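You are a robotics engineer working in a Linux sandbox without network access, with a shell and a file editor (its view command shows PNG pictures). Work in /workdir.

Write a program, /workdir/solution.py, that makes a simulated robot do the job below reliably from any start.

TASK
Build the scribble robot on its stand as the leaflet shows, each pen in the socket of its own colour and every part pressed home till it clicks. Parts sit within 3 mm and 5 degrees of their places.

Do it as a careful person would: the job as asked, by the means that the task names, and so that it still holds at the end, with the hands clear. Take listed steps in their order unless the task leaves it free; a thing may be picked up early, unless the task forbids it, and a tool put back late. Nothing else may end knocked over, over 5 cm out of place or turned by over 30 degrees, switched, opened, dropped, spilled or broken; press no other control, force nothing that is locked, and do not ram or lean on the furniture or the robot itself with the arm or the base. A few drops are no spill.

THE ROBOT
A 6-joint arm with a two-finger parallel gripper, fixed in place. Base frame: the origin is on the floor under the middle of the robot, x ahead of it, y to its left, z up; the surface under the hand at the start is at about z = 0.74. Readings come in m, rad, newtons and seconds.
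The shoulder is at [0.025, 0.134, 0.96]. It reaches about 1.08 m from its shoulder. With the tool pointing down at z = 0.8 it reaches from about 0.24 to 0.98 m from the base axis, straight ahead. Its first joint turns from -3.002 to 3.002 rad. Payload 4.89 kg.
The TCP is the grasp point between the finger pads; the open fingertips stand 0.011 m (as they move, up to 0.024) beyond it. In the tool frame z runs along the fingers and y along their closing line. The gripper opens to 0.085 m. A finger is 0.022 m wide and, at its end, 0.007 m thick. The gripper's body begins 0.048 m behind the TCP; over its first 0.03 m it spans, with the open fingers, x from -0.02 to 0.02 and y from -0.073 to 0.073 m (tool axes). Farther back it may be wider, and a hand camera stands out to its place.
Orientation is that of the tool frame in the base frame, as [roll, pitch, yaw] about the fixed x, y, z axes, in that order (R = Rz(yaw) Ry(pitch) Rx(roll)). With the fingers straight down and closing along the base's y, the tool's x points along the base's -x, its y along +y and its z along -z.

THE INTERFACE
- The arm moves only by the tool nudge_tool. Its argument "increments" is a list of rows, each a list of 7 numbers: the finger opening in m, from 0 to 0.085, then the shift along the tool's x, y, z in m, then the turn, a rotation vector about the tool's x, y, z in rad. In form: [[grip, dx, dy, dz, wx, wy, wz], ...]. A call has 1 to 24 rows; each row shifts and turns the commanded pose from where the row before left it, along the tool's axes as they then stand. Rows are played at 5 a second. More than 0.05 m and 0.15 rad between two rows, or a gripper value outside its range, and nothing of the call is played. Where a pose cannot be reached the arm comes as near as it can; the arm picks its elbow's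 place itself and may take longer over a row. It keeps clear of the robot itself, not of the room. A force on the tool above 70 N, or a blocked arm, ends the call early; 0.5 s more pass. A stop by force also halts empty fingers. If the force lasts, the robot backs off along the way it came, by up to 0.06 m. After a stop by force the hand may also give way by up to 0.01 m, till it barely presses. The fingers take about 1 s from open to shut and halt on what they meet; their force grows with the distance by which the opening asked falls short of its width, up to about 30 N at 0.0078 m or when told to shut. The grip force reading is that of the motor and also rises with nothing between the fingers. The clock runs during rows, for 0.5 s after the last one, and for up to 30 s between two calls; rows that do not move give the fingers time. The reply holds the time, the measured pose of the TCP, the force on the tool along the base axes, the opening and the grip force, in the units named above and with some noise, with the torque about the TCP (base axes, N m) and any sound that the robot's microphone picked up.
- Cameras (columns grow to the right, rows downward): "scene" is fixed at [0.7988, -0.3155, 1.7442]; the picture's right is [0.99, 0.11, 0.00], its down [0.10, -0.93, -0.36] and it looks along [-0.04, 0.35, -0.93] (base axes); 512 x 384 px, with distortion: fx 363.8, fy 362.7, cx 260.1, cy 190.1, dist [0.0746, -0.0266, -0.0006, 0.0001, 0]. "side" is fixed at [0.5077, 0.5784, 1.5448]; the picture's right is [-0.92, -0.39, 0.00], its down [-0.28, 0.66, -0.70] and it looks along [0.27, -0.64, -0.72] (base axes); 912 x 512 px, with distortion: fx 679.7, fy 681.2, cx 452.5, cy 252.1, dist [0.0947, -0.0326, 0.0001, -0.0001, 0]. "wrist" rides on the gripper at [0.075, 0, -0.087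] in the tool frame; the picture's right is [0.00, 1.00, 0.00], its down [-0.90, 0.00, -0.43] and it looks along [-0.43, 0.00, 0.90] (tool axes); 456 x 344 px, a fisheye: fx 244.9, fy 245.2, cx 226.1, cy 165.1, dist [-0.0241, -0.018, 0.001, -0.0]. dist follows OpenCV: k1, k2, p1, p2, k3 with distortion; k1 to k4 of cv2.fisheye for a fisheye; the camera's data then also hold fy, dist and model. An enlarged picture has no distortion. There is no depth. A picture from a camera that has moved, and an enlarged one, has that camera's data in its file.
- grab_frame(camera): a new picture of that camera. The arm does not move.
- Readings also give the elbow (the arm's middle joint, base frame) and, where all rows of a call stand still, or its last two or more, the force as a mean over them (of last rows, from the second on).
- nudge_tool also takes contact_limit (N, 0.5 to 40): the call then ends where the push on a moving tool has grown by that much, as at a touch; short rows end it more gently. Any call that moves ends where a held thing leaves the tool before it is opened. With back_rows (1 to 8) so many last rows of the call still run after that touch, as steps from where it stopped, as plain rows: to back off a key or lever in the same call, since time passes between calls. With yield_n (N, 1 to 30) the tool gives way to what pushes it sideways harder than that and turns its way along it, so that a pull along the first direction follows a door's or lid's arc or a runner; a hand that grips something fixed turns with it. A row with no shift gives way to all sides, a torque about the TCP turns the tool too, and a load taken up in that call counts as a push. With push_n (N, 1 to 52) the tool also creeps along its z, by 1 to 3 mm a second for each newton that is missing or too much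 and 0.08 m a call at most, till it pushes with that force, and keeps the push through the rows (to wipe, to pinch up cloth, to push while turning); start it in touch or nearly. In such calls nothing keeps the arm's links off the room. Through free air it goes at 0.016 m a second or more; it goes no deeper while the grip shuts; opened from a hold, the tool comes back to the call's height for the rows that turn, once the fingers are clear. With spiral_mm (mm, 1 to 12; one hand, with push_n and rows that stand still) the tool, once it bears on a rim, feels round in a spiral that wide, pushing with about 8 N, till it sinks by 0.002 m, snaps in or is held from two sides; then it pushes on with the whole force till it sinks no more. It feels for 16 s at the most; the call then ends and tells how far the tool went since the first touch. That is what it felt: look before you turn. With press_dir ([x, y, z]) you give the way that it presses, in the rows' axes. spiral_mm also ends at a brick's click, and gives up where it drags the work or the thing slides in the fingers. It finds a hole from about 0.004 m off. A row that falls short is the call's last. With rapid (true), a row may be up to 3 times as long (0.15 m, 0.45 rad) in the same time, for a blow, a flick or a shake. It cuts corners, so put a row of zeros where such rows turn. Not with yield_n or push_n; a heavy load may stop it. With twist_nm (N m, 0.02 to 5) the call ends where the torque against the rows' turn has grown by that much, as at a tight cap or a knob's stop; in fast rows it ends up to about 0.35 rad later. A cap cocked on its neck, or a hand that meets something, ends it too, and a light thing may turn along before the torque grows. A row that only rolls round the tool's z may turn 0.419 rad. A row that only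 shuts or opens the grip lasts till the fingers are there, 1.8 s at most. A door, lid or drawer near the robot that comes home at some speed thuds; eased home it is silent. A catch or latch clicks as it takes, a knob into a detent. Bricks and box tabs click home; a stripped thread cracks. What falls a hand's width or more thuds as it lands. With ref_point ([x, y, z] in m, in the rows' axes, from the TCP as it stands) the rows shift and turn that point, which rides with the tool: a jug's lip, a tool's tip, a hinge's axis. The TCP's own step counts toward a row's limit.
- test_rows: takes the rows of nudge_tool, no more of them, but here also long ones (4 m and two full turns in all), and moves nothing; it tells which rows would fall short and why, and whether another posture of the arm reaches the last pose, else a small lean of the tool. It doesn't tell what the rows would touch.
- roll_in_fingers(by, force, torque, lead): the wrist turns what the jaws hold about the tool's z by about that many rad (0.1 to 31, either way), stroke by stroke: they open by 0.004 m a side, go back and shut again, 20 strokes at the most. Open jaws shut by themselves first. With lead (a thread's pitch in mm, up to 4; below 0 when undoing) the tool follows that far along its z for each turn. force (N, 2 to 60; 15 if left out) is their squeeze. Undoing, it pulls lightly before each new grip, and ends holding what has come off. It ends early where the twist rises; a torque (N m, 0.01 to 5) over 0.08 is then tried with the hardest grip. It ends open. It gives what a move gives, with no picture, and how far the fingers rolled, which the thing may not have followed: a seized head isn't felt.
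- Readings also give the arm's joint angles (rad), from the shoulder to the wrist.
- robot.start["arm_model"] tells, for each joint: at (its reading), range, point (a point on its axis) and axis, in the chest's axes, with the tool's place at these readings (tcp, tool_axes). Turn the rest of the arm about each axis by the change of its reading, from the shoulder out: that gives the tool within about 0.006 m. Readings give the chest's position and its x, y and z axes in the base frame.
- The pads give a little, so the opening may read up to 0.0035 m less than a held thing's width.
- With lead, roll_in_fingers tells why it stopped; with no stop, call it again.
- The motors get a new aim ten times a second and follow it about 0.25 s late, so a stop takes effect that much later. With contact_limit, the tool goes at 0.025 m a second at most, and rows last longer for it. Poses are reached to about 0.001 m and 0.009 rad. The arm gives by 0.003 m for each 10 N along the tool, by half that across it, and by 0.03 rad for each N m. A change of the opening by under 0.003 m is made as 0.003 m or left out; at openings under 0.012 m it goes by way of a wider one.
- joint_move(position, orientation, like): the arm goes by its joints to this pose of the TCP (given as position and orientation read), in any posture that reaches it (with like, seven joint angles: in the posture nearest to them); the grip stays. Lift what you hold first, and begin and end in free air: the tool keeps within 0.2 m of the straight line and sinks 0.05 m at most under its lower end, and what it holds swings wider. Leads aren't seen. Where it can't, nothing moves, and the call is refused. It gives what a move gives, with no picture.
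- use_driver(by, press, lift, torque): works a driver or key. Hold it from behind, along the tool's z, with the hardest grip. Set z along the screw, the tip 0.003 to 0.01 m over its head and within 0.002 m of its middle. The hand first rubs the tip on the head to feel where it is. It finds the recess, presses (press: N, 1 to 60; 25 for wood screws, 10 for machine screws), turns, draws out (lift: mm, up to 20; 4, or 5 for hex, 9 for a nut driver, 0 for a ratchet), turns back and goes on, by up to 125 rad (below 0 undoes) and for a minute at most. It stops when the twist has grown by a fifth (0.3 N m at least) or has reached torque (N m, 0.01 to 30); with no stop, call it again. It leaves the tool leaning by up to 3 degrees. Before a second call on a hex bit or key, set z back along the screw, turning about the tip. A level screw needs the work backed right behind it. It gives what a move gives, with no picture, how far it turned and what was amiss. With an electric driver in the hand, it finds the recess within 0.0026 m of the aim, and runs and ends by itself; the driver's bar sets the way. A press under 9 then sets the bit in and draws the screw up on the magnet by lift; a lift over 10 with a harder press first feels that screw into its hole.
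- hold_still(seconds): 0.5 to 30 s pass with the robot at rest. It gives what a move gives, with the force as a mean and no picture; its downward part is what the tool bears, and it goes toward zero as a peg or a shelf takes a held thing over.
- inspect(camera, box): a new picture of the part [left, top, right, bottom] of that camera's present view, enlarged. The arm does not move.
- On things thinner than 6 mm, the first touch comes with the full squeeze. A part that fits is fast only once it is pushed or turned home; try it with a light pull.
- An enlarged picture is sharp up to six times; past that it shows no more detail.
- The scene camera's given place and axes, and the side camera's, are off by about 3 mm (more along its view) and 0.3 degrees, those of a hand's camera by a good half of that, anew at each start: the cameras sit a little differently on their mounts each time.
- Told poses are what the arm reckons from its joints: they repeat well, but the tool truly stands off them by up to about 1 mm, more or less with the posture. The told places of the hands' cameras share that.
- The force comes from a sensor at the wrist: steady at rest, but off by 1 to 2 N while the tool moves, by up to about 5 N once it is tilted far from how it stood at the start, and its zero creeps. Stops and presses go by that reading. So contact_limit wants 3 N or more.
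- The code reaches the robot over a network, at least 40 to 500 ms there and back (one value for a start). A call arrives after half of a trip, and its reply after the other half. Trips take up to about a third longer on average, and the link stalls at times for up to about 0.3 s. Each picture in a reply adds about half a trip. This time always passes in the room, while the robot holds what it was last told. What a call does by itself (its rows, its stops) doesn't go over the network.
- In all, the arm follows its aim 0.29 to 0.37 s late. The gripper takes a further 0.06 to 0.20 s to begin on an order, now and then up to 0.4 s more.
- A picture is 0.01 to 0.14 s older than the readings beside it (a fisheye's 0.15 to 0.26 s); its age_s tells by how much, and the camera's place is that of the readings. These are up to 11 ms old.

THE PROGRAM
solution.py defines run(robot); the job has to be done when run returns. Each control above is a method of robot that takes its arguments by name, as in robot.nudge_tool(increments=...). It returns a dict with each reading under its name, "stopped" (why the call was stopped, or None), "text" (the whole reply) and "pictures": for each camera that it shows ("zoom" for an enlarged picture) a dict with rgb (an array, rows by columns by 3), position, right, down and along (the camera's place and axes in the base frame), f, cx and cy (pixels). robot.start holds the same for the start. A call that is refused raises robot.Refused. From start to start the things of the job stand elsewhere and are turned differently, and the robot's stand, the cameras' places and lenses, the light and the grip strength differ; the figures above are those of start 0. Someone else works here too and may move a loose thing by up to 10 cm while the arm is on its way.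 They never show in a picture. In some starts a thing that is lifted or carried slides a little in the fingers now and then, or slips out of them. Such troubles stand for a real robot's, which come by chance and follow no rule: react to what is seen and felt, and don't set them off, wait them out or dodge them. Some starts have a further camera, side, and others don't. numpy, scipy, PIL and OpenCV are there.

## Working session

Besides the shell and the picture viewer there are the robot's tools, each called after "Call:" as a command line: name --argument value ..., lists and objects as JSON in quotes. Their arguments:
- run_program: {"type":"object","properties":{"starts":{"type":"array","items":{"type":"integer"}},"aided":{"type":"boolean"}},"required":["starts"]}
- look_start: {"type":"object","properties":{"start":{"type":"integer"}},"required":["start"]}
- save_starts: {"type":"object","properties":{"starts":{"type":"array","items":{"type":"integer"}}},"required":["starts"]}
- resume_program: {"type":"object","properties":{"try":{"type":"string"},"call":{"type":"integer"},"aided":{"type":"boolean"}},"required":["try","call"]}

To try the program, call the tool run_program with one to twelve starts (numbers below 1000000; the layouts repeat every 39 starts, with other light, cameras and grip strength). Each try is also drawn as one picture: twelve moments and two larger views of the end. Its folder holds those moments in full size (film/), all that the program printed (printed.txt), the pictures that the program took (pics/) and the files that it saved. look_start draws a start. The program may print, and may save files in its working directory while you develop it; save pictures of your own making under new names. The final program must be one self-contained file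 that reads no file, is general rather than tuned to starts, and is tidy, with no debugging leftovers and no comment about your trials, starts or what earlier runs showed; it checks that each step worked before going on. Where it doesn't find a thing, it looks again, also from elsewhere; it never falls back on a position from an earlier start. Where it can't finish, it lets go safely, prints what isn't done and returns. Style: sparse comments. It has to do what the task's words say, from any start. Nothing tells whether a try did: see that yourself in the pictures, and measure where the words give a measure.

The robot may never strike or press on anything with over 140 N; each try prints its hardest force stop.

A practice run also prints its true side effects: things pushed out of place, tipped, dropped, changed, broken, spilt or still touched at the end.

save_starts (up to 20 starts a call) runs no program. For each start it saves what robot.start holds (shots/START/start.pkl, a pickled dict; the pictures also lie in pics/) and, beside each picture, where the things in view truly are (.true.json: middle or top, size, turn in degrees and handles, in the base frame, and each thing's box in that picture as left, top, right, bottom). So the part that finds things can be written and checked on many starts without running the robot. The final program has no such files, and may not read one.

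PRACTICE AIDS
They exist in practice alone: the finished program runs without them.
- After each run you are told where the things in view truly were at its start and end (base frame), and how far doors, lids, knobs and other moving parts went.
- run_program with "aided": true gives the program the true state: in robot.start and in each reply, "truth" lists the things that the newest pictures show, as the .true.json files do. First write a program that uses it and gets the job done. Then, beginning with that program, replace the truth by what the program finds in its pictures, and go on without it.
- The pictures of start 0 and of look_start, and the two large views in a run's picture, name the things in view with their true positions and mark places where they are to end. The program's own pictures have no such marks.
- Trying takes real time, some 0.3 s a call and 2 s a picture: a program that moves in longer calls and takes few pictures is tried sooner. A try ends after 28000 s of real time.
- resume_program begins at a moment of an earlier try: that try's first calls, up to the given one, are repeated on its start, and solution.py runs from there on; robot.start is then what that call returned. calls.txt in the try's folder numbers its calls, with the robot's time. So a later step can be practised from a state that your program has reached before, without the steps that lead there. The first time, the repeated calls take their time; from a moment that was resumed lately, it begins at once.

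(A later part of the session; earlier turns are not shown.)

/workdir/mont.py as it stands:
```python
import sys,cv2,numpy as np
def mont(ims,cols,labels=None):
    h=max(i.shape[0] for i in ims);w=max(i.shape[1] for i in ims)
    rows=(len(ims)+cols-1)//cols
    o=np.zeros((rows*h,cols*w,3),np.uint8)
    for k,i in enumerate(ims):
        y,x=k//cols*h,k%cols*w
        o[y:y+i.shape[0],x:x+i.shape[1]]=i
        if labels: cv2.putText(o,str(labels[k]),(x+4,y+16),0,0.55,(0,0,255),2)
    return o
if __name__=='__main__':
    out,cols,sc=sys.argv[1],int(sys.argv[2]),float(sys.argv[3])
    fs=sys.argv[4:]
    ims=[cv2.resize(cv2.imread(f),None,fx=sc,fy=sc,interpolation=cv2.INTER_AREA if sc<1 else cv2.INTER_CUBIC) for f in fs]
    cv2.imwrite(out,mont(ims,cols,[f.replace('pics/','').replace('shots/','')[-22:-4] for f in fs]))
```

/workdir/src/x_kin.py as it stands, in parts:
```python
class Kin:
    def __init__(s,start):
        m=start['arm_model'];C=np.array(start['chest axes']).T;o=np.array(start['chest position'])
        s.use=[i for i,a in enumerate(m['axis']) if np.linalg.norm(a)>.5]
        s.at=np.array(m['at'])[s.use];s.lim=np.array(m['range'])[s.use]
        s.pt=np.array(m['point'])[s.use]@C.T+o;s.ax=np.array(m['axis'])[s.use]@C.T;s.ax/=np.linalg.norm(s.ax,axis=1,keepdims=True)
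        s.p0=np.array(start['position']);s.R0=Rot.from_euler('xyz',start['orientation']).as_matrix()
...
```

View /workdir/v/a.png

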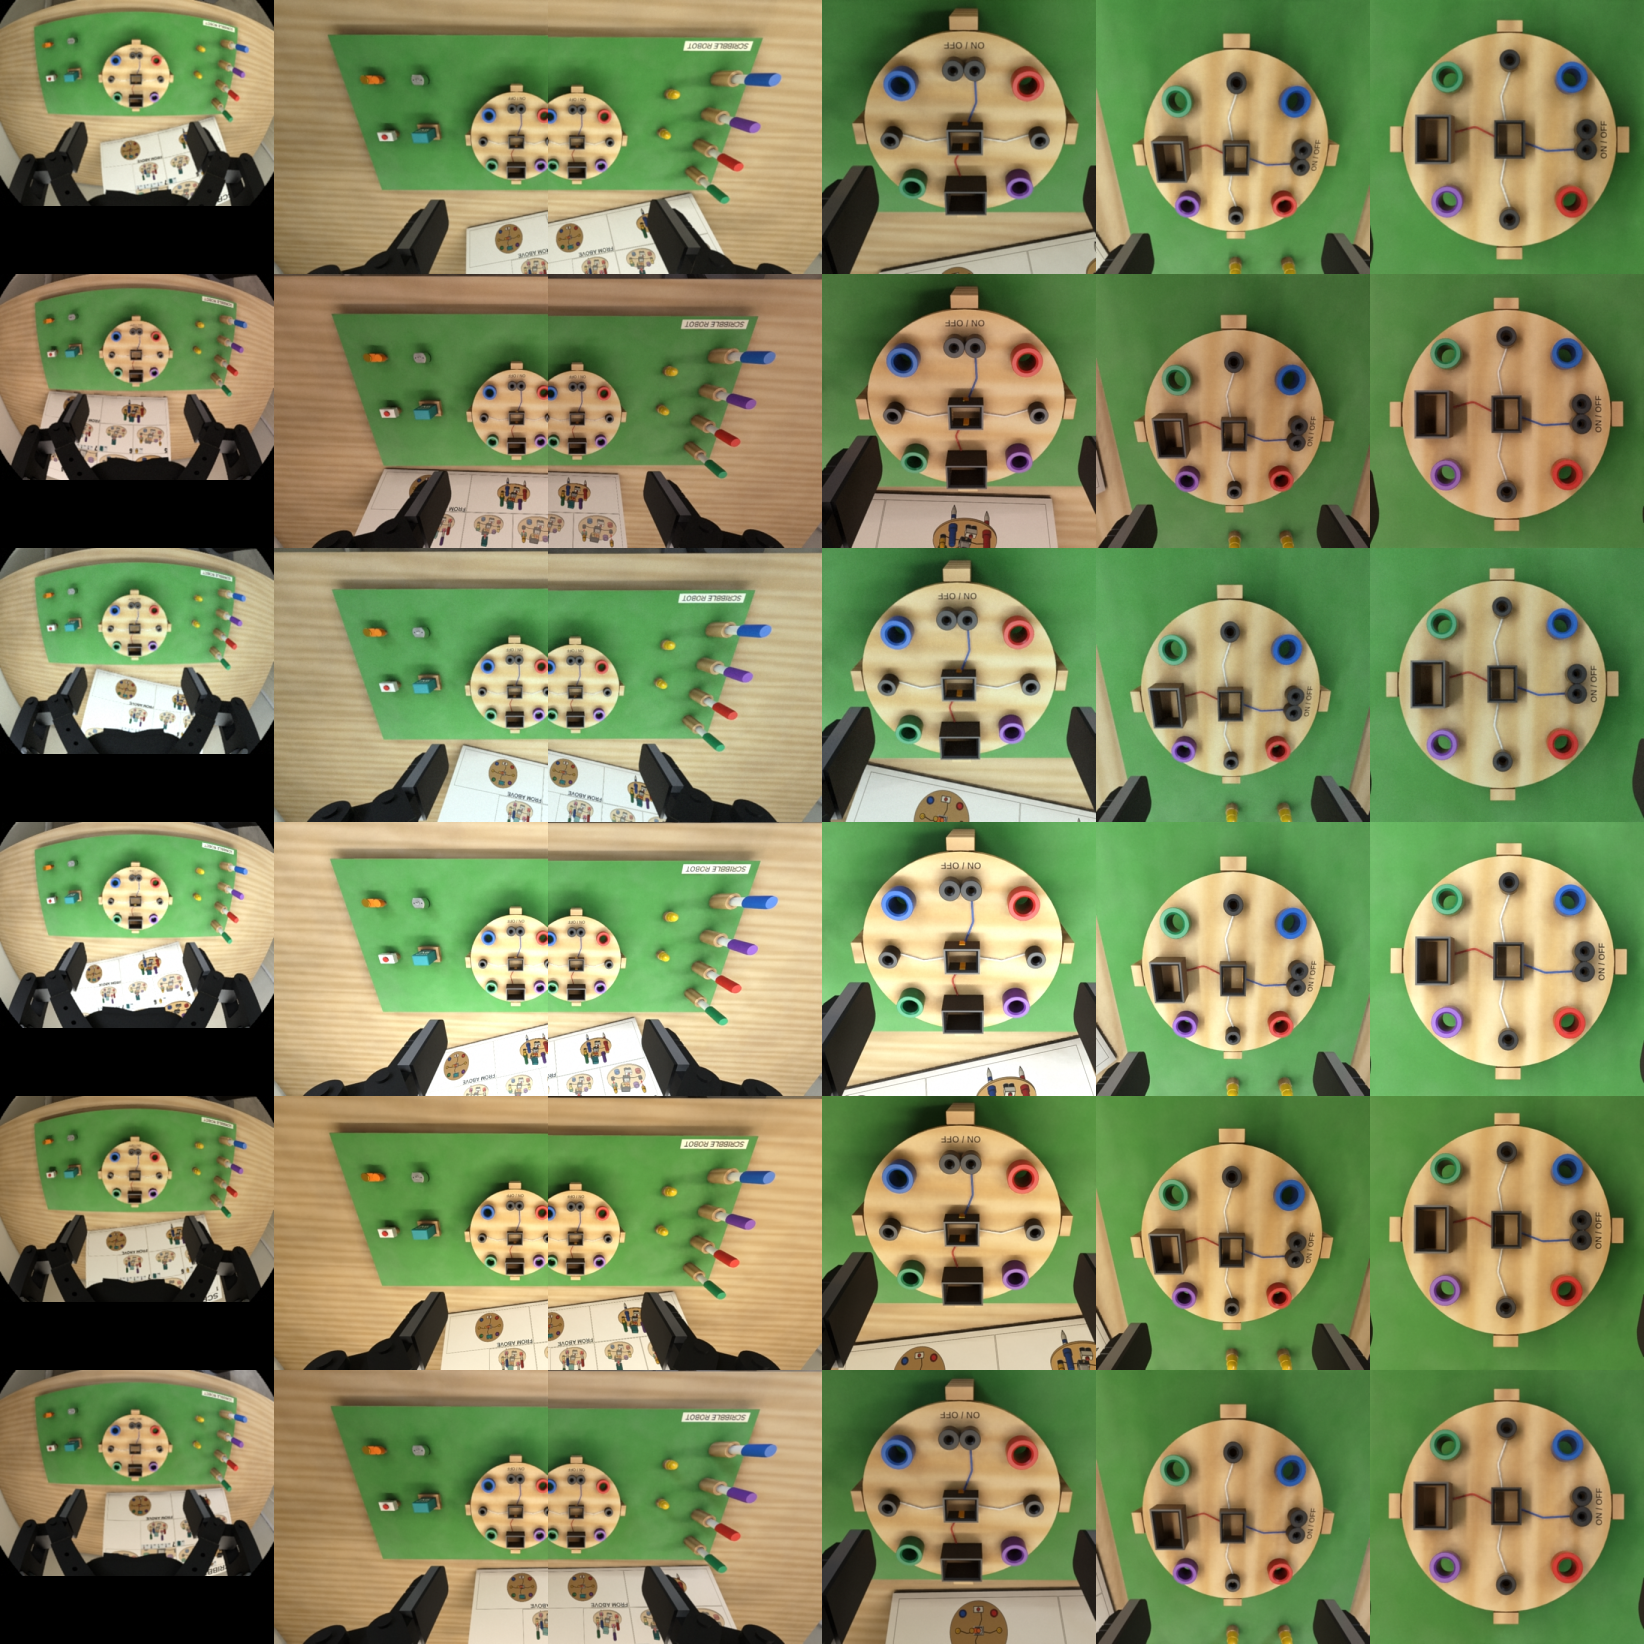

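View /workdir/v/b.png

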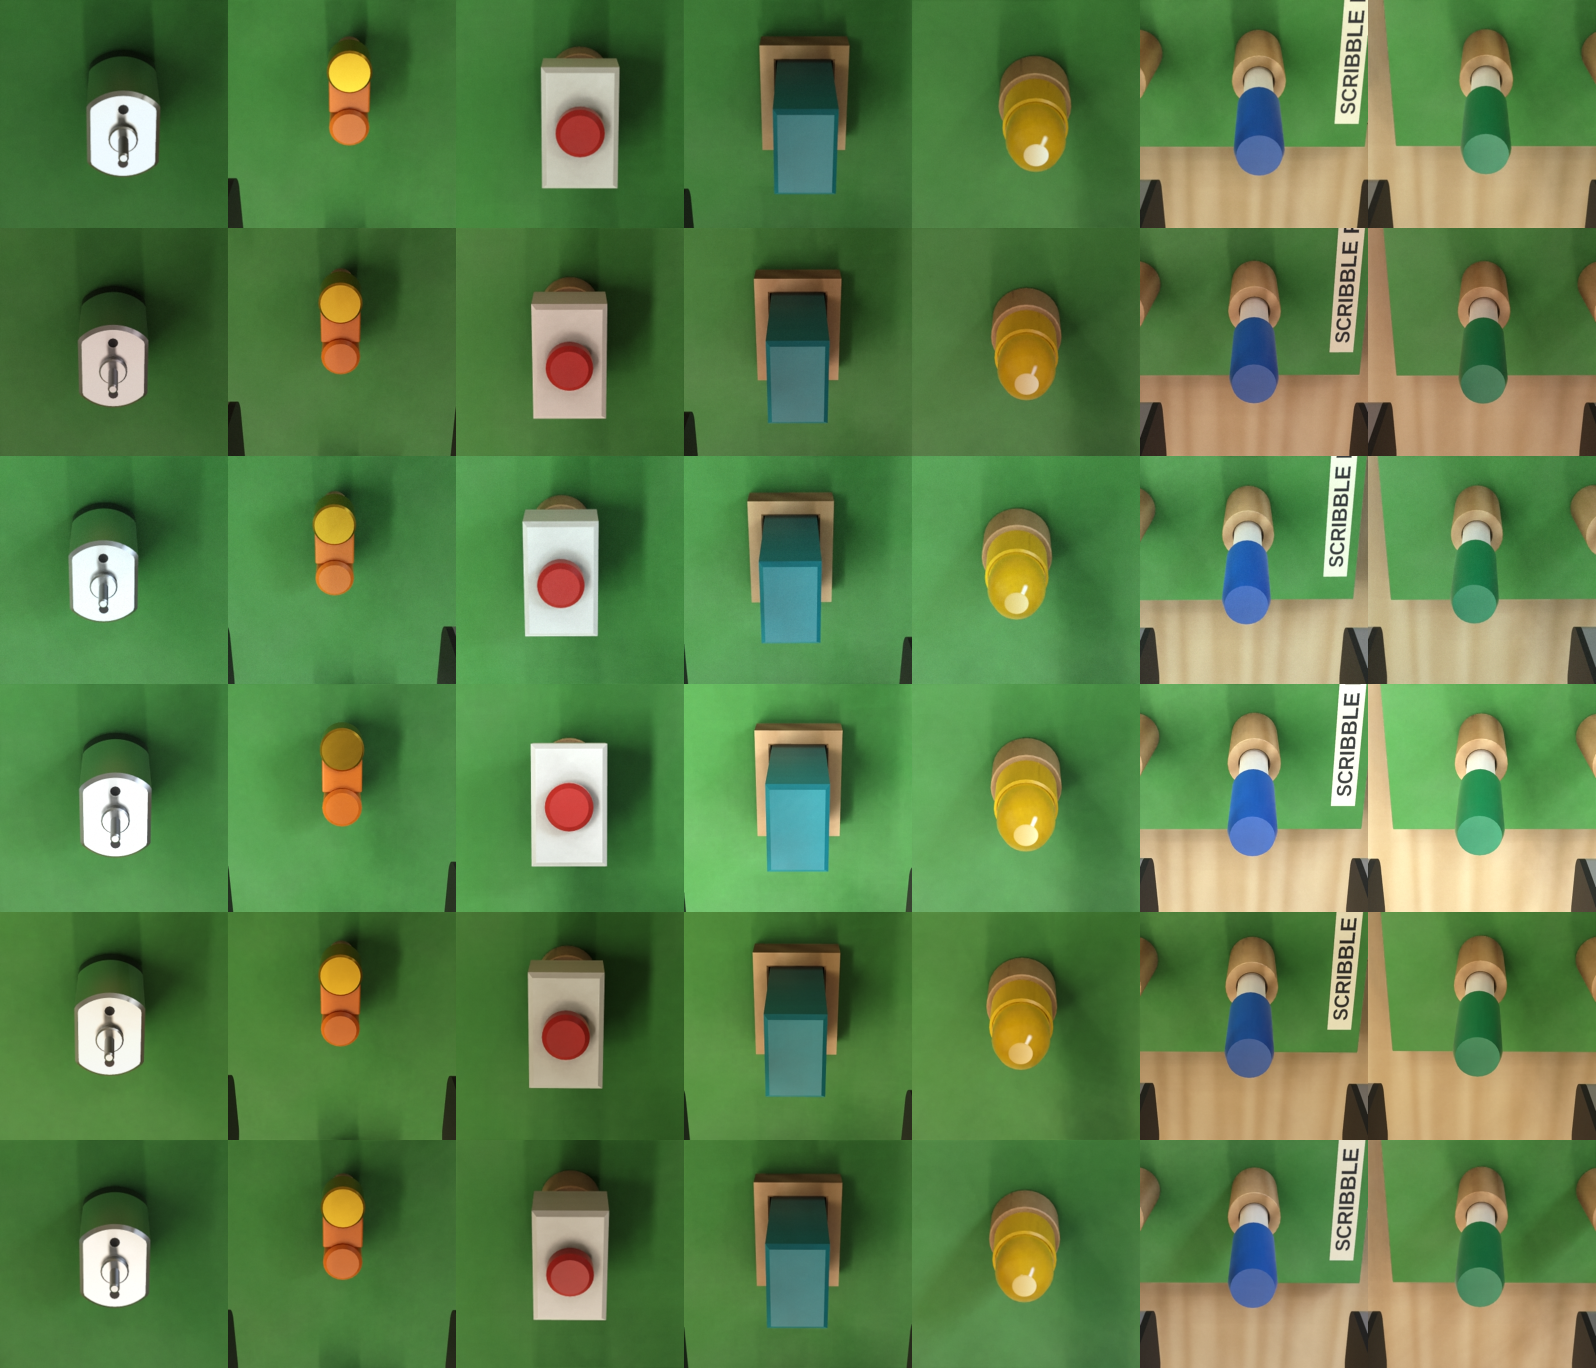

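```bash
mkdir -p /workdir/m && cd /workdir && cat > m/a_geom.py <<'E'
"""Builds the scribble robot. Lengths are in mm, poses are 4 x 4 matrices."""
from dataclasses import dataclass
from functools import cached_property

import cv2
import numpy as np
from numpy.linalg import inv, norm
from scipy.spatial.transform import Rotation

UP = np.array([0.0, 0.0, 1.0])


# ---------------------------------------------------------------- poses

def pose(t=(0, 0, 0), w=(0, 0, 0)):
    T = np.eye(4)
    T[:3, :3] = Rotation.from_rotvec(np.array(w, float)).as_matrix()
    T[:3, 3] = t
    return T


def shift(x=0.0, y=0.0, z=0.0):
    return pose((x, y, z))


def turn(x=0.0, y=0.0, z=0.0):
    return pose(w=(x, y, z))


def placed(T, t):
    T = T.copy()
    T[:3, 3] = t
    return T


def apply(T, points):
    return np.asarray(points, float) @ T[:3, :3].T + T[:3, 3]


def rotvec(T):
    return Rotation.from_matrix(T[:3, :3]).as_rotvec()


def heading(T):
    return np.arctan2(T[1, 0], T[0, 0])


def lean(T):
    return np.arccos(np.clip(T[2, 2], -1, 1))


def pointing_down(t, yaw, tilt=0.0):
    return pose(t, (0, 0, yaw)) @ turn(x=np.pi) @ turn(y=tilt)


def between(A, B, s):
    return placed(A @ pose(w=s * rotvec(inv(A) @ B)), A[:3, 3] + s * (B[:3, 3] - A[:3, 3]))


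def lattice(*axes):
    return np.stack(np.meshgrid(*axes, indexing="ij"), -1).reshape(-1, len(axes)).astype(float)


def span(reach, step):
    n = int(np.ceil(reach / step))
    return np.arange(-n, n + 1) * step


# ---------------------------------------------------------------- shapes

def disc(r, n=32):
    a = (np.arange(n) + 0.5) * 2 * np.pi / n
    return r * np.stack([np.cos(a), np.sin(a)], 1)


def rect(a, b):
    return np.array([[a, b], [-a, b], [-a, -b], [a, -b]]) / 2


def flatted(r, half):
    a = np.linspace(-1, 1, 10) * np.arcsin(half / r)
    arc = r * np.stack([np.cos(a), np.sin(a)], 1)
    return np.vstack([arc, -arc])


class Solid:
    """A convex body lofted through outlines at rising heights, with marks on its top."""

    def __init__(self, rings, at=(0, 0), paint=None, marks=()):
        def lifted(outline, z):
            return np.c_[outline + at, np.full(len(outline), z)]

        def flat(x):
            return x.reshape(-1, 3)

        V = np.array([lifted(outline, z) for z, outline in rings])
        onward = np.roll(V, -1, 1)
        sides = np.cross(onward[:-1] - V[:-1], V[1:] - V[:-1])
        sides /= norm(sides, axis=2, keepdims=True)
        cap = np.broadcast_to(UP, V[:1].shape)
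        faces = np.concatenate([-cap, sides, cap])
        edges = [np.stack([V, onward, faces[:-1], faces[1:]]),
                 np.stack([V[:-1], V[1:], sides, np.roll(sides, 1, 1)])]
        for outline in marks:
            M = lifted(outline, rings[-1][0])
            edges.append(np.stack([M, np.roll(M, -1, 0), 0 * M + UP, 0 * M + UP]))
        self.a, self.b, self.left, self.right = np.hstack([e.reshape(4, -1, 3) for e in edges])
        self.sharp = (self.left * self.right).sum(1) < 0.85
        self.sharp[len(self.a) - sum(map(len, marks)):] = True
        self.normals = np.vstack([flat(sides), UP, -UP])
        self.offsets = np.r_[(flat(sides) * flat(V[:-1])).sum(1), V[-1, 0, 2], -V[0, 0, 2]]
        self.corners, self.paint, self.rings = flat(V), paint, V

    def hides(self, points, eye):
        near = points @ self.normals.T - self.offsets + 0.05
        far = eye @ self.normals.T - self.offsets + 0.05
        t = near / (near - far + 1e-12)
        enter = np.where(near > 0, np.where(far > 0, 2, t), 0).max(1)
        leave = np.where((near <= 0) & (far > 0), t, 1).min(1)
        return enter < leave

    def outline(self, eye, gap):
        """Evenly spaced points, and their directions, on the edges that face the eye."""
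        front1 = ((eye - self.a) * self.left).sum(1) > 0
        front2 = ((eye - self.a) * self.right).sum(1) > 0
        shown = (front1 != front2) | (self.sharp & front1)
        a, along = self.a[shown], (self.b - self.a)[shown]
        length = norm(along, axis=1)
        ends = np.cumsum(length)
        s = np.arange(gap / 2, length.sum(), gap)
        i = np.searchsorted(ends, s)
        direction = along[i] / length[i, None]
        return a[i] + direction * (s - ends[i] + length[i])[:, None], direction

    @cached_property
    def skin(self):
        """Points spread over the surface, and the outward normal at each."""
        low, high = self.corners.min(0), self.corners.max(0)
        step = np.clip(norm(high - low) / 14, 0.8, 4)
        P = lattice(*[np.linspace(a, b, int((b - a) / step) + 3)[1:-1] for a, b in zip(low, high)])
        height = P @ self.normals.T - self.offsets
        face, height = height.argmax(1), height.max(1)
        keep = (height < 0) & (height > -1.2 * step)
        N = self.normals[face[keep]]
        return P[keep] - N * height[keep, None], N


def cylinder(r, z0, z1, bevel=0.0, **more):
    top = [(z1, disc(r - bevel))] if bevel else []
    return Solid([(z0, disc(r)), (z1 - bevel, disc(r))] + top, **more)


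def block(a, b, z0, z1, bevel=0.0, **more):
    top = [(z1, rect(a - 2 * bevel, b - 2 * bevel))] if bevel else []
    return Solid([(z0, rect(a, b)), (z1 - bevel, rect(a, b))] + top, **more)


def unhidden(points, eye, bodies, own=None):
    """Which points no solid of the (solids, pose) pairs hides."""
    free = np.ones(len(points), bool)
    for solids, T in bodies:
        back = inv(T)
        P, E = apply(back, points), apply(back, eye)
        for solid in solids:
            if solid is not own and free.any():
                free[free] = ~solid.hides(P[free], E)
    return free


def visible_edges(solids, T, eye, gap, blockers=()):
    found = []
    for solid in solids:
        P, D = solid.outline(apply(inv(T), eye), gap)
        world = apply(T, P)
        free = unhidden(world, eye, [(solids, T)], solid) & unhidden(world, eye, blockers)
        found.append(np.stack([P[free], D[free]]))
    return np.hstack(found)


def visible_paint(solids, T, eye, blockers=(), count=24):
    found = []
    for solid in solids:
        if solid.paint:
            P, N = solid.skin
            sight = apply(inv(T), eye) - P
            P = P[(sight * N).sum(1) > 0.35 * norm(sight, axis=1)]
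            P = P[np.random.default_rng(0).permutation(len(P))[:3 * count]]
            world = apply(T, P)
            P = P[unhidden(world, eye, [(solids, T)], solid) & unhidden(world, eye, blockers)]
            if len(P) > 2:
                found.append((solid.paint, P[:count]))
    return found

E
cat > m/b_fit.py <<'E'

# ---------------------------------------------------------------- pictures

def sample(image, q):
    flat = np.asarray(q, "f4").reshape(-1, 2)
    rows = np.pad(flat, ((0, -len(flat) % 1024), (0, 0))).reshape(-1, 1024, 2)
    values = cv2.remap(image, rows, None, cv2.INTER_LINEAR).reshape(-1, *image.shape[2:])
    return values[:len(flat)].reshape(*q.shape[:-1], *image.shape[2:])


def camera_pose(picture):
    T = np.eye(4)
    T[:3] = np.array([picture[k] for k in ("right", "down", "along", "position")], float).T
    T[:3, 3] *= 1000
    return T


class View:
    def __init__(self, picture, T=None, balance=1.0):
        self.picture = picture
        self.T = camera_pose(picture) if T is None else T
        self.rgb = picture["rgb"].astype("f4")
        self.size = np.array(self.rgb.shape[1::-1])
        self.balance = balance

    @property
    def eye(self):
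        return self.T[:3, 3]

    def project(self, points, T=None):
        c = self.picture
        q = apply(inv(self.T if T is None else T), points)
        depth = np.maximum(q[..., 2], 1e-3)
        x, y = q[..., 0] / depth, q[..., 1] / depth
        if c.get("model") == "fisheye":
            r = np.hypot(x, y) + 1e-12
            a = np.arctan(r)
            s = a * np.polyval([*c["dist"][::-1], 1], a * a) / r
            x, y = x * s, y * s
        elif "dist" in c:
            k1, k2, _, _, k3 = c["dist"]
            s = np.polyval([k3, k2, k1, 1], np.minimum(x * x + y * y, 1.5))
            x, y = x * s, y * s
        return np.stack([c["f"] * x + c["cx"], c.get("fy", c["f"]) * y + c["cy"]], -1)

    def shows(self, q):
        return ((q > 3) & (q < self.size - 4)).all(-1)

    def pixels_per_mm(self, point):
        return self.picture["f"] / max(apply(inv(self.T), point)[2], 1.0)

    def across(self, points, directions):
        """Where edge points lie in the picture, and the edges' normals there."""
        q = self.project(points)
        n = (self.project(points + 0.1 * directions) - q)[:, ::-1] * [1, -1]
        return q, n / (norm(n, axis=1, keepdims=True) + 1e-12)

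    @cached_property
    def smooth(self):
        return cv2.GaussianBlur(self.rgb, (0, 0), 0.7)

    def nearest_edges(self, q, n, reach):
        d = span(reach + 1.5, 0.5)
        line = q[:, None] + d[:, None] * n[:, None]
        side = n[:, None, ::-1] * [1, -1]
        profile = sum(sample(self.smooth, line + k * side) for k in (-1, 0, 1)) / 3
        g = norm(profile[:, 2:] - profile[:, :-2], axis=2)
        before, g, after, d = g[:, :-2], g[:, 1:-1], g[:, 2:], d[2:-2]
        merit = np.sqrt(g) * ((g >= before) & (g > after) & (g > 3)) * np.exp(-1.4 * (d / reach) ** 2)
        best = np.arange(len(q)), merit.argmax(1)
        before, g, after = before[best], g[best], after[best]
        offset = d[best[1]] + 0.25 * (before - after) / np.minimum(before - 2 * g + after, -1e-6)
        weight = np.minimum(g / 12, 1) * (merit[best] > 0) * self.shows(q)
        return q + np.clip(offset, -reach - 1, reach + 1)[:, None] * n, weight


def fit(views, solids, T, sigma, frame=None, blockers=(), reach=1.5, mount=None):
    """Lays the model's edges on those of the pictures.

    sigma says how far the pose may stray along and about the axes of frame; with mount, the
    same for the camera on the hand. Gives the pose, the share of edges met and the mount's change.
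    """
    frame = T if frame is None else frame
    local = inv(frame) @ T
    scale = np.r_[sigma, [] if mount is None else mount]

    def unpack(x):
        x = np.r_[x * scale, np.zeros(6)]
        return frame @ pose(x[:3], x[3:6]) @ local, pose(x[6:9], x[9:12])

    def residuals(x):
        body, camera = unpack(x)
        return np.concatenate([((view.project(apply(body, P), view.T @ camera) - q) * n).sum(1)
                               for view, P, q, n, _ in seen])

    x, eye = np.zeros(len(scale)), np.eye(len(scale))
    zoom = max(view.pixels_per_mm(frame[:3, 3]) for view in views)
    for pixels in [*np.geomspace(max(reach * zoom, 2.5), 2.5, 5), 2.0, 2.0]:
        body, camera = unpack(x)
        seen = []
        for view in views:
            moved = View(view.picture, view.T @ camera)
            P, D = visible_edges(solids, body, moved.eye, 4 / view.pixels_per_mm(frame[:3, 3]), blockers)
            q, n = moved.across(apply(body, P), D @ body[:3, :3].T)
            keep = view.shows(q)
            if keep.sum() < 12:
                return T, 0.0, np.eye(4)
            q, weight = view.nearest_edges(q[keep], n[keep], pixels)
            seen.append((view, P[keep], q, n[keep], weight))
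        r = residuals(x)
        J = np.stack([(residuals(x + 1e-3 * e) - r) * 1e3 for e in eye], 1)
        weight, step = np.concatenate([s[4] for s in seen]), 0 * x
        for _ in range(8):
            w = weight / (1 + ((r + J @ step) / (0.35 * pixels)) ** 2) ** 2
            step = -np.linalg.solve(J.T @ (J * w[:, None]) + eye, J.T @ (w * r) + x)
        x = x + step
    body, camera = unpack(x)
    return body, np.mean((weight > 0.3) & (np.abs(r + J @ step) < 1.2)), camera

E
cat > t_lib.py <<'E'
import pickle,sys,glob,time
for f in ('a_geom','b_fit'): exec(open(f'm/{f}.py').read())
from mont import mont
np.set_printoptions(precision=2,suppress=True,linewidth=200)
def overlay(view,bodies,k=2,blockers=()):
    im=cv2.resize(view.picture['rgb'][...,::-1],None,fx=k,fy=k,interpolation=cv2.INTER_CUBIC)
    for i,(solids,T) in enumerate(bodies):
        P,D=visible_edges(solids,T,view.eye,6/k/view.pixels_per_mm(T[:3,3]),list(blockers)+[b for j,b in enumerate(bodies) if j!=i])
        for q in (view.project(apply(T,P))+.5)*k-.5:
            if np.abs(q).max()<5000: cv2.circle(im,tuple(np.round(q*16).astype(int).tolist()),10,[(255,0,255),(255,255,0),(0,255,255)][i%3],-1,cv2.LINE_AA,4)
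    return im
M0=None
def wview(l,mount):
    A=camera_pose(l['pic']);A[:3,3]=l['p']*1000
    return View(l['pic'],A@mount)
CAM=pose(w=(0,0,0));CAM[:3,:3]=np.array([[0,1,0],[-.9026,0,-.4305],[-.4305,0,.9026]]).T
NOM=shift(*(CAM[:3,:3].T@[75,0,-87]))
E
cat > t_deck.py <<'E'
exec(open('t_lib.py').read())
def deck_solids(g):
    S=[cylinder(g['R'],-10,0)];S[0]=Solid([(-10,disc(g['R'],96)),(0,disc(g['R'],96))])
    for a in (1,-1):
        for b in (1,-1): S.append(cylinder(g['pR'],0,g['ph'],at=(a*42,b*42),marks=[disc(g['pi'])]))
        S.append(cylinder(g['lR'],0,g['lh'],at=(a*54,0),marks=[disc(g['li'])]))
        S.append(cylinder(g['lR'],0,g['lh'],at=(a*7,-52),marks=[disc(g['si'])]))
    S.append(block(25.8,20.8,0,g['mh'],marks=[rect(23.3,18.3)]));S.append(block(32.3,23.3,0,g['bh'],at=(0,50),marks=[rect(29.8,20.8)]))
    return S
G=dict(R=75,pR=10.5,ph=12,pi=7.5,lR=7,lh=11,li=4.2,si=3.45,mh=13,bh=20)
if __name__=='__main__':
  out={}
  for n in (7,8,9,10,11,12,13,14,15,16,17,31):
    L=pickle.load(open(f'runs/012_start{n}/log.pkl','rb'));o=L[-1]['o']*1000;o[2]=824
    V=[wview(l,NOM) for l in L if l['tag']=='deck'];t=time.time()
    T=pose(o,(0,0,-np.pi/4));S=deck_solids(G)
    each=[fit([v],S,T,[5,5,5,.01,.01,.03],reach=4) for v in V]
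    T,q,m=fit(V,S,each[1][0],[5,5,5,.003,.003,.03],reach=3,mount=[2,2,2,.005,.005,.005])
    V=[wview(l,NOM@m) for l in L if l['tag']=='deck']
    each=[fit([v],S,T,[5,5,5,.01,.01,.03],reach=1) for v in V]
    print(n,T[:3,3]-o,rotvec(inv(turn(z=-np.pi/4))@T)*1000,round(q,2),CAM[:3,:3]@m[:3,3],rotvec(m)*1000,np.array([e[0][:3,3]-T[:3,3] for e in each]).ravel(),round(time.time()-t,1))
    out[n]=(T,NOM@m)
  pickle.dump(out,open('cal012.pkl','wb'))
  cv2.imwrite('v/a.png',mont([overlay(v,[(S,T)]) for v in V[1:3]],2))
E
python3 t_deck.py; python3 -c "
import pickle
L=pickle.load(open('runs/012_start7/log.pkl','rb'));p=L[3]['pic'];print({k:v for k,v in p.items() if k!='rgb'});p=L[0]['pic'];print({k:v for k,v in p.items() if k!='rgb'})"
```

```text
7 [-0.12 -0.23 -0.05] [-1.11 -0.7  -2.84] 0.93 [-1.71 -1.55  4.4 ] [1.26 2.35 3.03] [-0.   -0.02  0.09  0.04  0.03 -0.13  0.   -0.   -0.   -0.01  0.    0.13] 0.7
8 [ 0.35  1.28 -0.01] [0.96 0.49 5.95] 0.94 [ 1.17 -2.01 -0.34] [-2.94  5.52 -4.54] [-0.03 -0.04  0.11  0.01  0.02  0.04 -0.02  0.02 -0.2   0.01  0.01 -0.01] 0.7
9 [ 0.09 -0.18  0.43] [-1.51  0.42  1.32] 0.95 [-2.15 -1.58 -0.3 ] [ 1.57  8.14 -0.24] [-0.   -0.02  0.07 -0.01  0.02 -0.02 -0.01 -0.01 -0.    0.    0.01 -0.01] 0.7
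10 [-0.11  0.22  1.  ] [-0.78 -1.43 -4.06] 0.96 [ 1.43 -0.18 -0.25] [4.35 0.64 1.24] [-0.02 -0.03  0.17 -0.02 -0.01 -0.02  0.01  0.    0.01 -0.   -0.    0.03] 0.7
11 [0.75 0.42 0.43] [-1.48 -1.72 -2.57] 0.94 [ 1.34  0.34 -2.24] [ 2.74 -1.48  2.81] [ 0.02  0.01 -0.01  0.06  0.04 -0.23  0.   -0.01  0.07 -0.01 -0.01  0.26] 0.7
12 [ 0.85 -0.11 -0.08] [-1.01 -1.53  0.03] 0.94 [ 0.57  0.8  -3.27] [3.57 4.25 1.67] [ 0.05  0.04 -0.16  0.02  0.02 -0.14  0.01 -0.03  0.22 -0.   -0.    0.08] 0.7
13 [0.83 0.27 0.07] [ 1.82 -1.24  0.37] 0.92 [-0.05 -0.68  3.48] [ 3.   -2.74  2.4 ] [ 0.01  0.02 -0.04  0.05  0.02 -0.14  0.01 -0.01  0.01 -0.01 -0.01  0.21] 0.7
14 [-0.62 -0.4  -1.1 ] [ 0.87  0.07 -5.54] 0.95 [-0.56  1.61  1.62] [ 0.2  -4.53  4.36] [-0.01 -0.    0.03 -0.01 -0.02  0.05 -0.    0.02 -0.11 -0.01 -0.01  0.12] 0.7
15 [-0.22  1.1  -0.78] [ 2.37  3.21 27.18] 0.74 [ 1.84 -4.3  -1.2 ] [ -2.65  15.42 -25.55] [ 0.02  0.02 -0.15  0.01  0.02  0.08  0.01  0.02 -0.2   0.35  0.32 -1.8 ] 0.8
16 [0.26 0.41 1.28] [-0.04 -1.24  0.36] 0.96 [-1.35 -0.35 -1.91] [ 5.62 -0.32 -0.72] [-0.14 -0.15  0.67 -0.05 -0.03  0.04  0.01 -0.01  0.13  0.02  0.   -0.33] 0.7
17 [ 0.48 -0.07 -0.38] [ 0.49  2.88 -3.74] 0.94 [ 0.59  0.63 -0.07] [-6.75  1.57 -0.39] [ 0.01  0.   -0.06 -0.    0.02  0.05 -0.    0.01 -0.04  0.01  0.01 -0.07] 0.7
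31 [ 0.18 -0.88  0.03] [-1.51 -1.69 -4.2 ] 0.94 [-1.15  0.37 -0.44] [1.41 1.04 1.44] [ 0.01  0.    0.02 -0.01 -0.   -0.06  0.01 -0.01  0.13 -0.01 -0.    0.02] 0.8
{'position': array([0.7503, 0.0067, 1.137 ]), 'right': array([-7.083e-01,  7.059e-01, -7.000e-04]), 'down': array([0.6356, 0.6382, 0.4344]), 'along': array([ 0.3072,  0.3073, -0.9007]), 'f': 750.7, 'cx': 230.1, 'cy': 349.4, 'age_s': 0.239}
{'position': array([0.7504, 0.0067, 1.1369]), 'right': array([-7.084e-01,  7.058e-01, -7.000e-04]), 'down': array([0.6355, 0.6384, 0.4344]), 'along': array([ 0.3071,  0.3073, -0.9007]), 'f': 244.9, 'cx': 226.1, 'cy': 165.1, 'fy': 245.2, 'dist': array([-0.0241, -0.018 ,  0.001 , -0.    ]), 'model': 'fisheye', 'age_s': 0.226}
```

```bash
cd /workdir && cat > t_paint.py <<'E'
exec(open('t_lib.py').read())
cal=pickle.load(open('cal012.pkl','rb'))
def motor(): return [Solid([(0,flatted(10,7.5)),(24.2,flatted(10,7.5)),(25,flatted(9.2,6.7))],paint='steel')]
K={'motor':((160,-90),[Solid([(23,flatted(10,7.5)),(25,flatted(9.2,6.7))],paint='steel')]),
'weight':((230.5,-90),[cylinder(6,10,22,.8,paint='orange'),cylinder(6.5,10,21,.5,at=(18,0),paint='brass'),block(10,12,11.5,19,at=(9.5,0),paint='orange')]),
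'switch':((240,5),[block(26,16,11,23,.8,paint='white'),cylinder(5,23,27.4,.7,paint='button')]),
'battery':((165,0),[block(26.5,17.5,10,48,1.2,paint='teal')]),
'lamp':((-165,-70),[cylinder(6,10,30,paint='yellow')]),
'blue':((-245,-95),[cylinder(8,70,108,.75,paint='blue'),cylinder(6,43,70,paint='barrel'),cylinder(11.5,0,41,paint='wood')]),
'purple':((-245,-35),[cylinder(8,70,108,.75,paint='purple')]),
'red':((-245,25),[cylinder(8,70,108,.75,paint='red')]),
'green':((-245,85),[cylinder(8,70,108,.75,paint='green')]),
'board':((160,70),[block(100,60,-1,0,paint='board')]),'board2':((160,-45),[block(50,30,-1,0,paint='board')]),'board3':((-165,70),[block(60,60,-1,0,paint='board')]),
'deck':((0,0),[block(20,20,58,59,at=(25,22),paint='deck')]),
'sock':((0,0),[cylinder(10.5,59,71,at=(a,b),paint='s'+c) for a,b,c in((-42,42,'purple'),(42,42,'green'),(42,-42,'blue'),(-42,-42,'red'))]),
}
S={}
for n,(T,m) in cal.items():
    if n==15: continue
    L=pickle.load(open(f'runs/012_start{n}/log.pkl','rb'))
    v=wview([l for l in L if l['tag']=='deck'][1],m)
    P=lattice(span(60,4),span(60,4),[0]);P=P[norm(P,axis=1)<65]
    tan=np.median(sample(v.rgb,v.project(apply(T,P))),0)
    bal=np.array([1.25,1,.68])/(tan/tan[1]);print(n,tan,bal)
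    for l in L[1:3]+L[7:14]:
        v=wview(l,m)
        for k,(uv,sol) in K.items():
            if l['tag']!='half' and not(k==l['tag'] or l['tag']=='pen' and k in('blue','green')): continue
            B=T@shift(*uv,-59)
            for c,P in visible_paint(sol,B,v.eye,count=60):
                q=v.project(apply(B,P));q=q[v.shows(q)]
                if len(q): S.setdefault((c,l['tag']=='half'),[]).append(sample(v.rgb,q)*bal)
for k in sorted(S):
    x=np.vstack(S[k]).astype('f4');h=cv2.cvtColor(x[None]/255,cv2.COLOR_RGB2HSV)[0]
    h[:,0]=(h[:,0]+30)%360-30
    print(k,len(x),*[np.percentile(h[:,i],[5,25,50,75,95]) for i in range(3)])
E
python3 t_paint.py
```

```text
7 [175.12 146.73 104.56] [1.05 1.   0.95]
8 [192.03 149.81 108.08] [0.98 1.   0.94]
9 [184.59 151.55 111.  ] [1.03 1.   0.93]
10 [246.34 194.62 143.22] [0.99 1.   0.92]
11 [201.42 157.35 101.68] [0.98 1.   1.05]
12 [202.92 183.78 138.72] [1.13 1.   0.9 ]
13 [174.53 146.8  107.88] [1.05 1.   0.93]
14 [246.12 215.66 162.74] [1.1 1.  0.9]
16 [222.91 184.5  133.46] [1.03 1.   0.94]
17 [211.47 169.94 114.88] [1.   1.   1.01]
31 [182.28 144.23 100.2 ] [0.99 1.   0.98]
('barrel', False) 31 [ 38.69  42.07  46.08  62.6  212.49] [0.05 0.12 0.2  0.24 0.61] [0.5  0.65 0.69 0.83 0.87]
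('barrel', True) 660 [ 37.77  41.61  45.9   52.43 190.38] [0.03 0.13 0.19 0.23 0.31] [0.51 0.66 0.75 0.83 0.94]
('blue', False) 495 [211.22 213.61 215.54 219.98 223.31] [0.36 0.49 0.74 0.77 0.81] [0.4  0.5  0.56 0.62 0.68]
('blue', True) 660 [212.2  214.52 217.01 219.48 227.94] [0.35 0.49 0.72 0.76 0.8 ] [0.34 0.47 0.56 0.64 0.83]
('board', True) 1980 [ 98.59 102.34 103.84 105.47 107.82] [0.46 0.48 0.5  0.53 0.55] [0.49 0.55 0.61 0.68 0.79]
('brass', False) 539 [38.18 40.99 42.31 43.86 50.99] [0.73 0.8  0.82 0.84 0.86] [0.59 0.79 0.85 0.95 1.02]
('brass', True) 627 [28.38 38.17 38.99 40.33 44.15] [0.79 0.84 0.86 0.88 0.93] [0.44 0.48 0.52 0.6  0.72]
('button', False) 660 [ 3.71  4.28  4.97  6.15 27.41] [0.3  0.65 0.73 0.76 0.84] [0.42 0.61 0.67 0.77 0.88]
('button', True) 660 [ 4.12  4.96  6.86 11.76 20.37] [0.3  0.48 0.67 0.75 0.78] [0.5  0.62 0.71 0.81 0.97]
('deck', True) 1320 [35.13 35.96 36.64 37.48 42.12] [0.39 0.42 0.45 0.47 0.48] [0.77 0.86 0.91 0.99 1.09]
('green', False) 487 [128.59 134.41 137.01 139.36 144.41] [0.36 0.45 0.69 0.73 0.76] [0.33 0.41 0.46 0.55 0.69]
('green', True) 660 [105.39 129.2  136.94 141.08 145.11] [0.47 0.55 0.63 0.71 0.75] [0.25 0.33 0.39 0.52 0.73]
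('orange', False) 1317 [21.23 22.57 23.14 24.12 42.37] [0.65 0.71 0.75 0.78 0.87] [0.57 0.76 0.82 0.91 0.99]
('orange', True) 1320 [24.61 25.34 26.02 27.31 30.8 ] [0.78 0.84 0.87 0.89 0.93] [0.45 0.68 0.82 0.91 1.05]
('purple', True) 660 [268.3  276.53 280.53 285.52 299.3 ] [0.38 0.46 0.55 0.58 0.63] [0.25 0.39 0.48 0.57 0.75]
('red', True) 660 [ 3.84  5.06  5.94  8.09 15.2 ] [0.68 0.72 0.82 0.84 0.87] [0.42 0.55 0.61 0.78 1.  ]
('sblue', True) 980 [117.32 203.27 215.63 217.66 219.61] [0.35 0.49 0.58 0.65 0.81] [0.08 0.17 0.48 0.67 0.81]
('sgreen', True) 1235 [ 59.18  95.93 114.82 128.46 135.33] [0.25 0.37 0.48 0.58 0.78] [0.09 0.22 0.32 0.56 0.84]
('spurple', True) 1307 [-18.42 272.58 285.75 298.74 319.71] [0.21 0.31 0.4  0.5  0.62] [0.1  0.26 0.38 0.63 0.85]
('sred', True) 1116 [  4.74   6.33   9.31  29.78 100.82] [0.57 0.63 0.7  0.75 0.86] [0.18 0.24 0.57 0.8  0.99]
('steel', False) 660 [ 29.81  36.37  42.28  61.19 204.25] [0.03 0.07 0.11 0.16 0.2 ] [0.4  0.84 0.98 1.   1.1 ]
('steel', True) 660 [34.6  39.72 45.72 54.65 78.38] [0.07 0.15 0.16 0.19 0.23] [0.45 0.52 0.56 0.64 0.78]
('teal', False) 438 [139.91 152.57 162.39 171.49 174.82] [0.33 0.39 0.46 0.58 0.64] [0.2  0.24 0.31 0.51 0.65]
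('teal', True) 561 [149.94 158.89 162.57 174.19 177.45] [0.45 0.53 0.57 0.62 0.68] [0.26 0.32 0.39 0.57 0.69]
('white', False) 660 [24.07 35.87 38.7  41.51 48.74] [0.15 0.17 0.18 0.2  0.41] [0.44 0.72 0.8  0.88 0.99]
('white', True) 660 [21.13 34.14 44.66 55.98 63.36] [0.13 0.16 0.21 0.25 0.29] [0.46 0.57 0.82 0.95 1.08]
('wood', False) 55 [28.99 30.84 31.87 32.87 35.39] [0.2  0.34 0.46 0.52 0.62] [0.35 0.45 0.54 0.63 0.84]
('wood', True) 660 [34.27 36.13 37.56 38.48 40.68] [0.39 0.5  0.55 0.57 0.64] [0.34 0.46 0.54 0.6  0.7 ]
('yellow', False) 653 [39.92 41.97 43.   44.28 46.58] [0.4  0.85 0.88 0.9  0.92] [0.53 0.63 0.73 0.84 0.99]
('yellow', True) 658 [43.74 45.07 46.21 47.49 50.68] [0.69 0.77 0.84 0.88 0.92] [0.48 0.64 0.75 0.9  1.04]
```

```bash
cd /workdir && sed -i 's/np.array(\[1.25,1,.68\])/np.array([1.175,1,.78])/; s/;print(n,tan,bal)//' t_paint.py && python3 t_paint.py | cut -c1-130
```

```text
('barrel', False) 31 [ 26.18  60.57  71.34 215.88 219.9 ] [0.02 0.05 0.08 0.14 0.68] [0.55 0.64 0.67 0.79 0.92]
('barrel', True) 660 [ 35.01  53.3   74.47 210.96 220.55] [0.01 0.04 0.07 0.12 0.24] [0.49 0.64 0.75 0.82 0.91]
('blue', False) 495 [215.39 217.3  218.92 222.56 224.86] [0.48 0.59 0.78 0.81 0.84] [0.46 0.57 0.65 0.71 0.78]
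('blue', True) 660 [216.39 218.21 220.32 222.27 228.63] [0.47 0.58 0.77 0.81 0.84] [0.38 0.54 0.65 0.73 0.95]
('board', True) 1980 [111.04 115.19 116.57 118.31 121.12] [0.38 0.4  0.43 0.46 0.48] [0.49 0.55 0.61 0.68 0.79]
('brass', False) 539 [40.54 43.65 45.13 46.89 55.26] [0.67 0.76 0.78 0.8  0.83] [0.56 0.74 0.79 0.89 0.96]
('brass', True) 627 [29.9  40.53 41.44 42.91 47.24] [0.75 0.81 0.83 0.85 0.91] [0.42 0.45 0.49 0.57 0.67]
('button', False) 660 [0.49 1.16 1.74 2.78 7.85] [0.14 0.57 0.67 0.7  0.8 ] [0.4  0.57 0.63 0.72 0.83]
('button', True) 660 [-2.4   1.57  2.23  3.41  5.61] [0.16 0.37 0.59 0.69 0.73] [0.47 0.59 0.67 0.76 0.91]
('deck', True) 1320 [35.57 36.67 37.57 38.76 45.89] [0.25 0.29 0.32 0.35 0.37] [0.72 0.81 0.86 0.93 1.03]
('green', False) 487 [140.62 144.38 147.36 150.41 152.91] [0.4  0.49 0.71 0.75 0.77] [0.33 0.41 0.46 0.55 0.69]
('green', True) 660 [116.52 138.46 145.2  150.62 154.24] [0.44 0.56 0.66 0.73 0.77] [0.25 0.33 0.39 0.52 0.73]
('orange', False) 1317 [20.93 22.33 23.14 24.38 45.21] [0.57 0.65 0.69 0.73 0.85] [0.54 0.72 0.77 0.86 0.93]
('orange', True) 1320 [25.64 26.44 27.19 28.56 32.22] [0.74 0.8  0.84 0.86 0.92] [0.42 0.63 0.77 0.86 0.98]
('purple', True) 660 [259.61 264.71 267.21 269.73 276.31] [0.45 0.53 0.61 0.64 0.67] [0.27 0.45 0.56 0.65 0.86]
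('red', True) 660 [ 1.75  2.84  4.17  6.8  13.6 ] [0.61 0.66 0.78 0.8  0.85] [0.39 0.51 0.57 0.73 0.94]
('sblue', True) 980 [130.94 209.69 219.22 220.8  222.28] [0.43 0.57 0.65 0.71 0.84] [0.09 0.19 0.55 0.77 0.93]
('sgreen', True) 1235 [ 66.29 106.98 132.66 148.81 153.85] [0.27 0.37 0.44 0.54 0.77] [0.09 0.22 0.32 0.56 0.84]
('spurple', True) 1307 [ -7.39 262.27 268.   276.99 311.34] [0.26 0.36 0.43 0.51 0.66] [0.11 0.25 0.41 0.72 0.97]
('sred', True) 1116 [  0.64   2.24   7.5   30.91 109.  ] [0.5  0.55 0.63 0.69 0.82] [0.18 0.24 0.53 0.75 0.93]
('steel', False) 660 [ 97.39 215.88 220.69 228.23 301.64] [0.03 0.05 0.09 0.14 0.21] [0.39 0.83 1.02 1.06 1.16]
('steel', True) 660 [ 19.1  119.29 186.49 216.93 252.55] [0.01 0.03 0.04 0.09 0.14] [0.44 0.51 0.56 0.62 0.76]
('teal', False) 438 [156.79 165.22 174.16 189.67 191.49] [0.4  0.47 0.52 0.61 0.67] [0.2  0.24 0.31 0.56 0.69]
('teal', True) 561 [165.31 171.2  174.42 188.38 190.29] [0.48 0.58 0.61 0.64 0.7 ] [0.26 0.32 0.39 0.63 0.76]
('white', False) 660 [-10.67  19.4  116.92 222.76 318.82] [0.01 0.01 0.02 0.04 0.28] [0.42 0.68 0.76 0.85 0.94]
('white', True) 660 [-13.69  69.78  91.39 208.9  294.84] [0.01 0.03 0.08 0.12 0.16] [0.46 0.56 0.78 0.92 1.02]
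('wood', False) 55 [19.92 28.96 30.38 32.11 93.38] [0.06 0.19 0.34 0.42 0.54] [0.33 0.43 0.5  0.59 0.79]
('wood', True) 660 [34.99 37.45 39.28 40.51 43.54] [0.25 0.39 0.45 0.48 0.56] [0.32 0.44 0.51 0.56 0.66]
('yellow', False) 653 [42.43 44.82 45.91 47.45 50.14] [0.27 0.81 0.85 0.88 0.9 ] [0.5  0.59 0.69 0.79 0.93]
('yellow', True) 658 [46.75 48.16 49.45 50.98 54.89] [0.62 0.72 0.8  0.85 0.9 ] [0.45 0.6  0.71 0.85 0.98]
```

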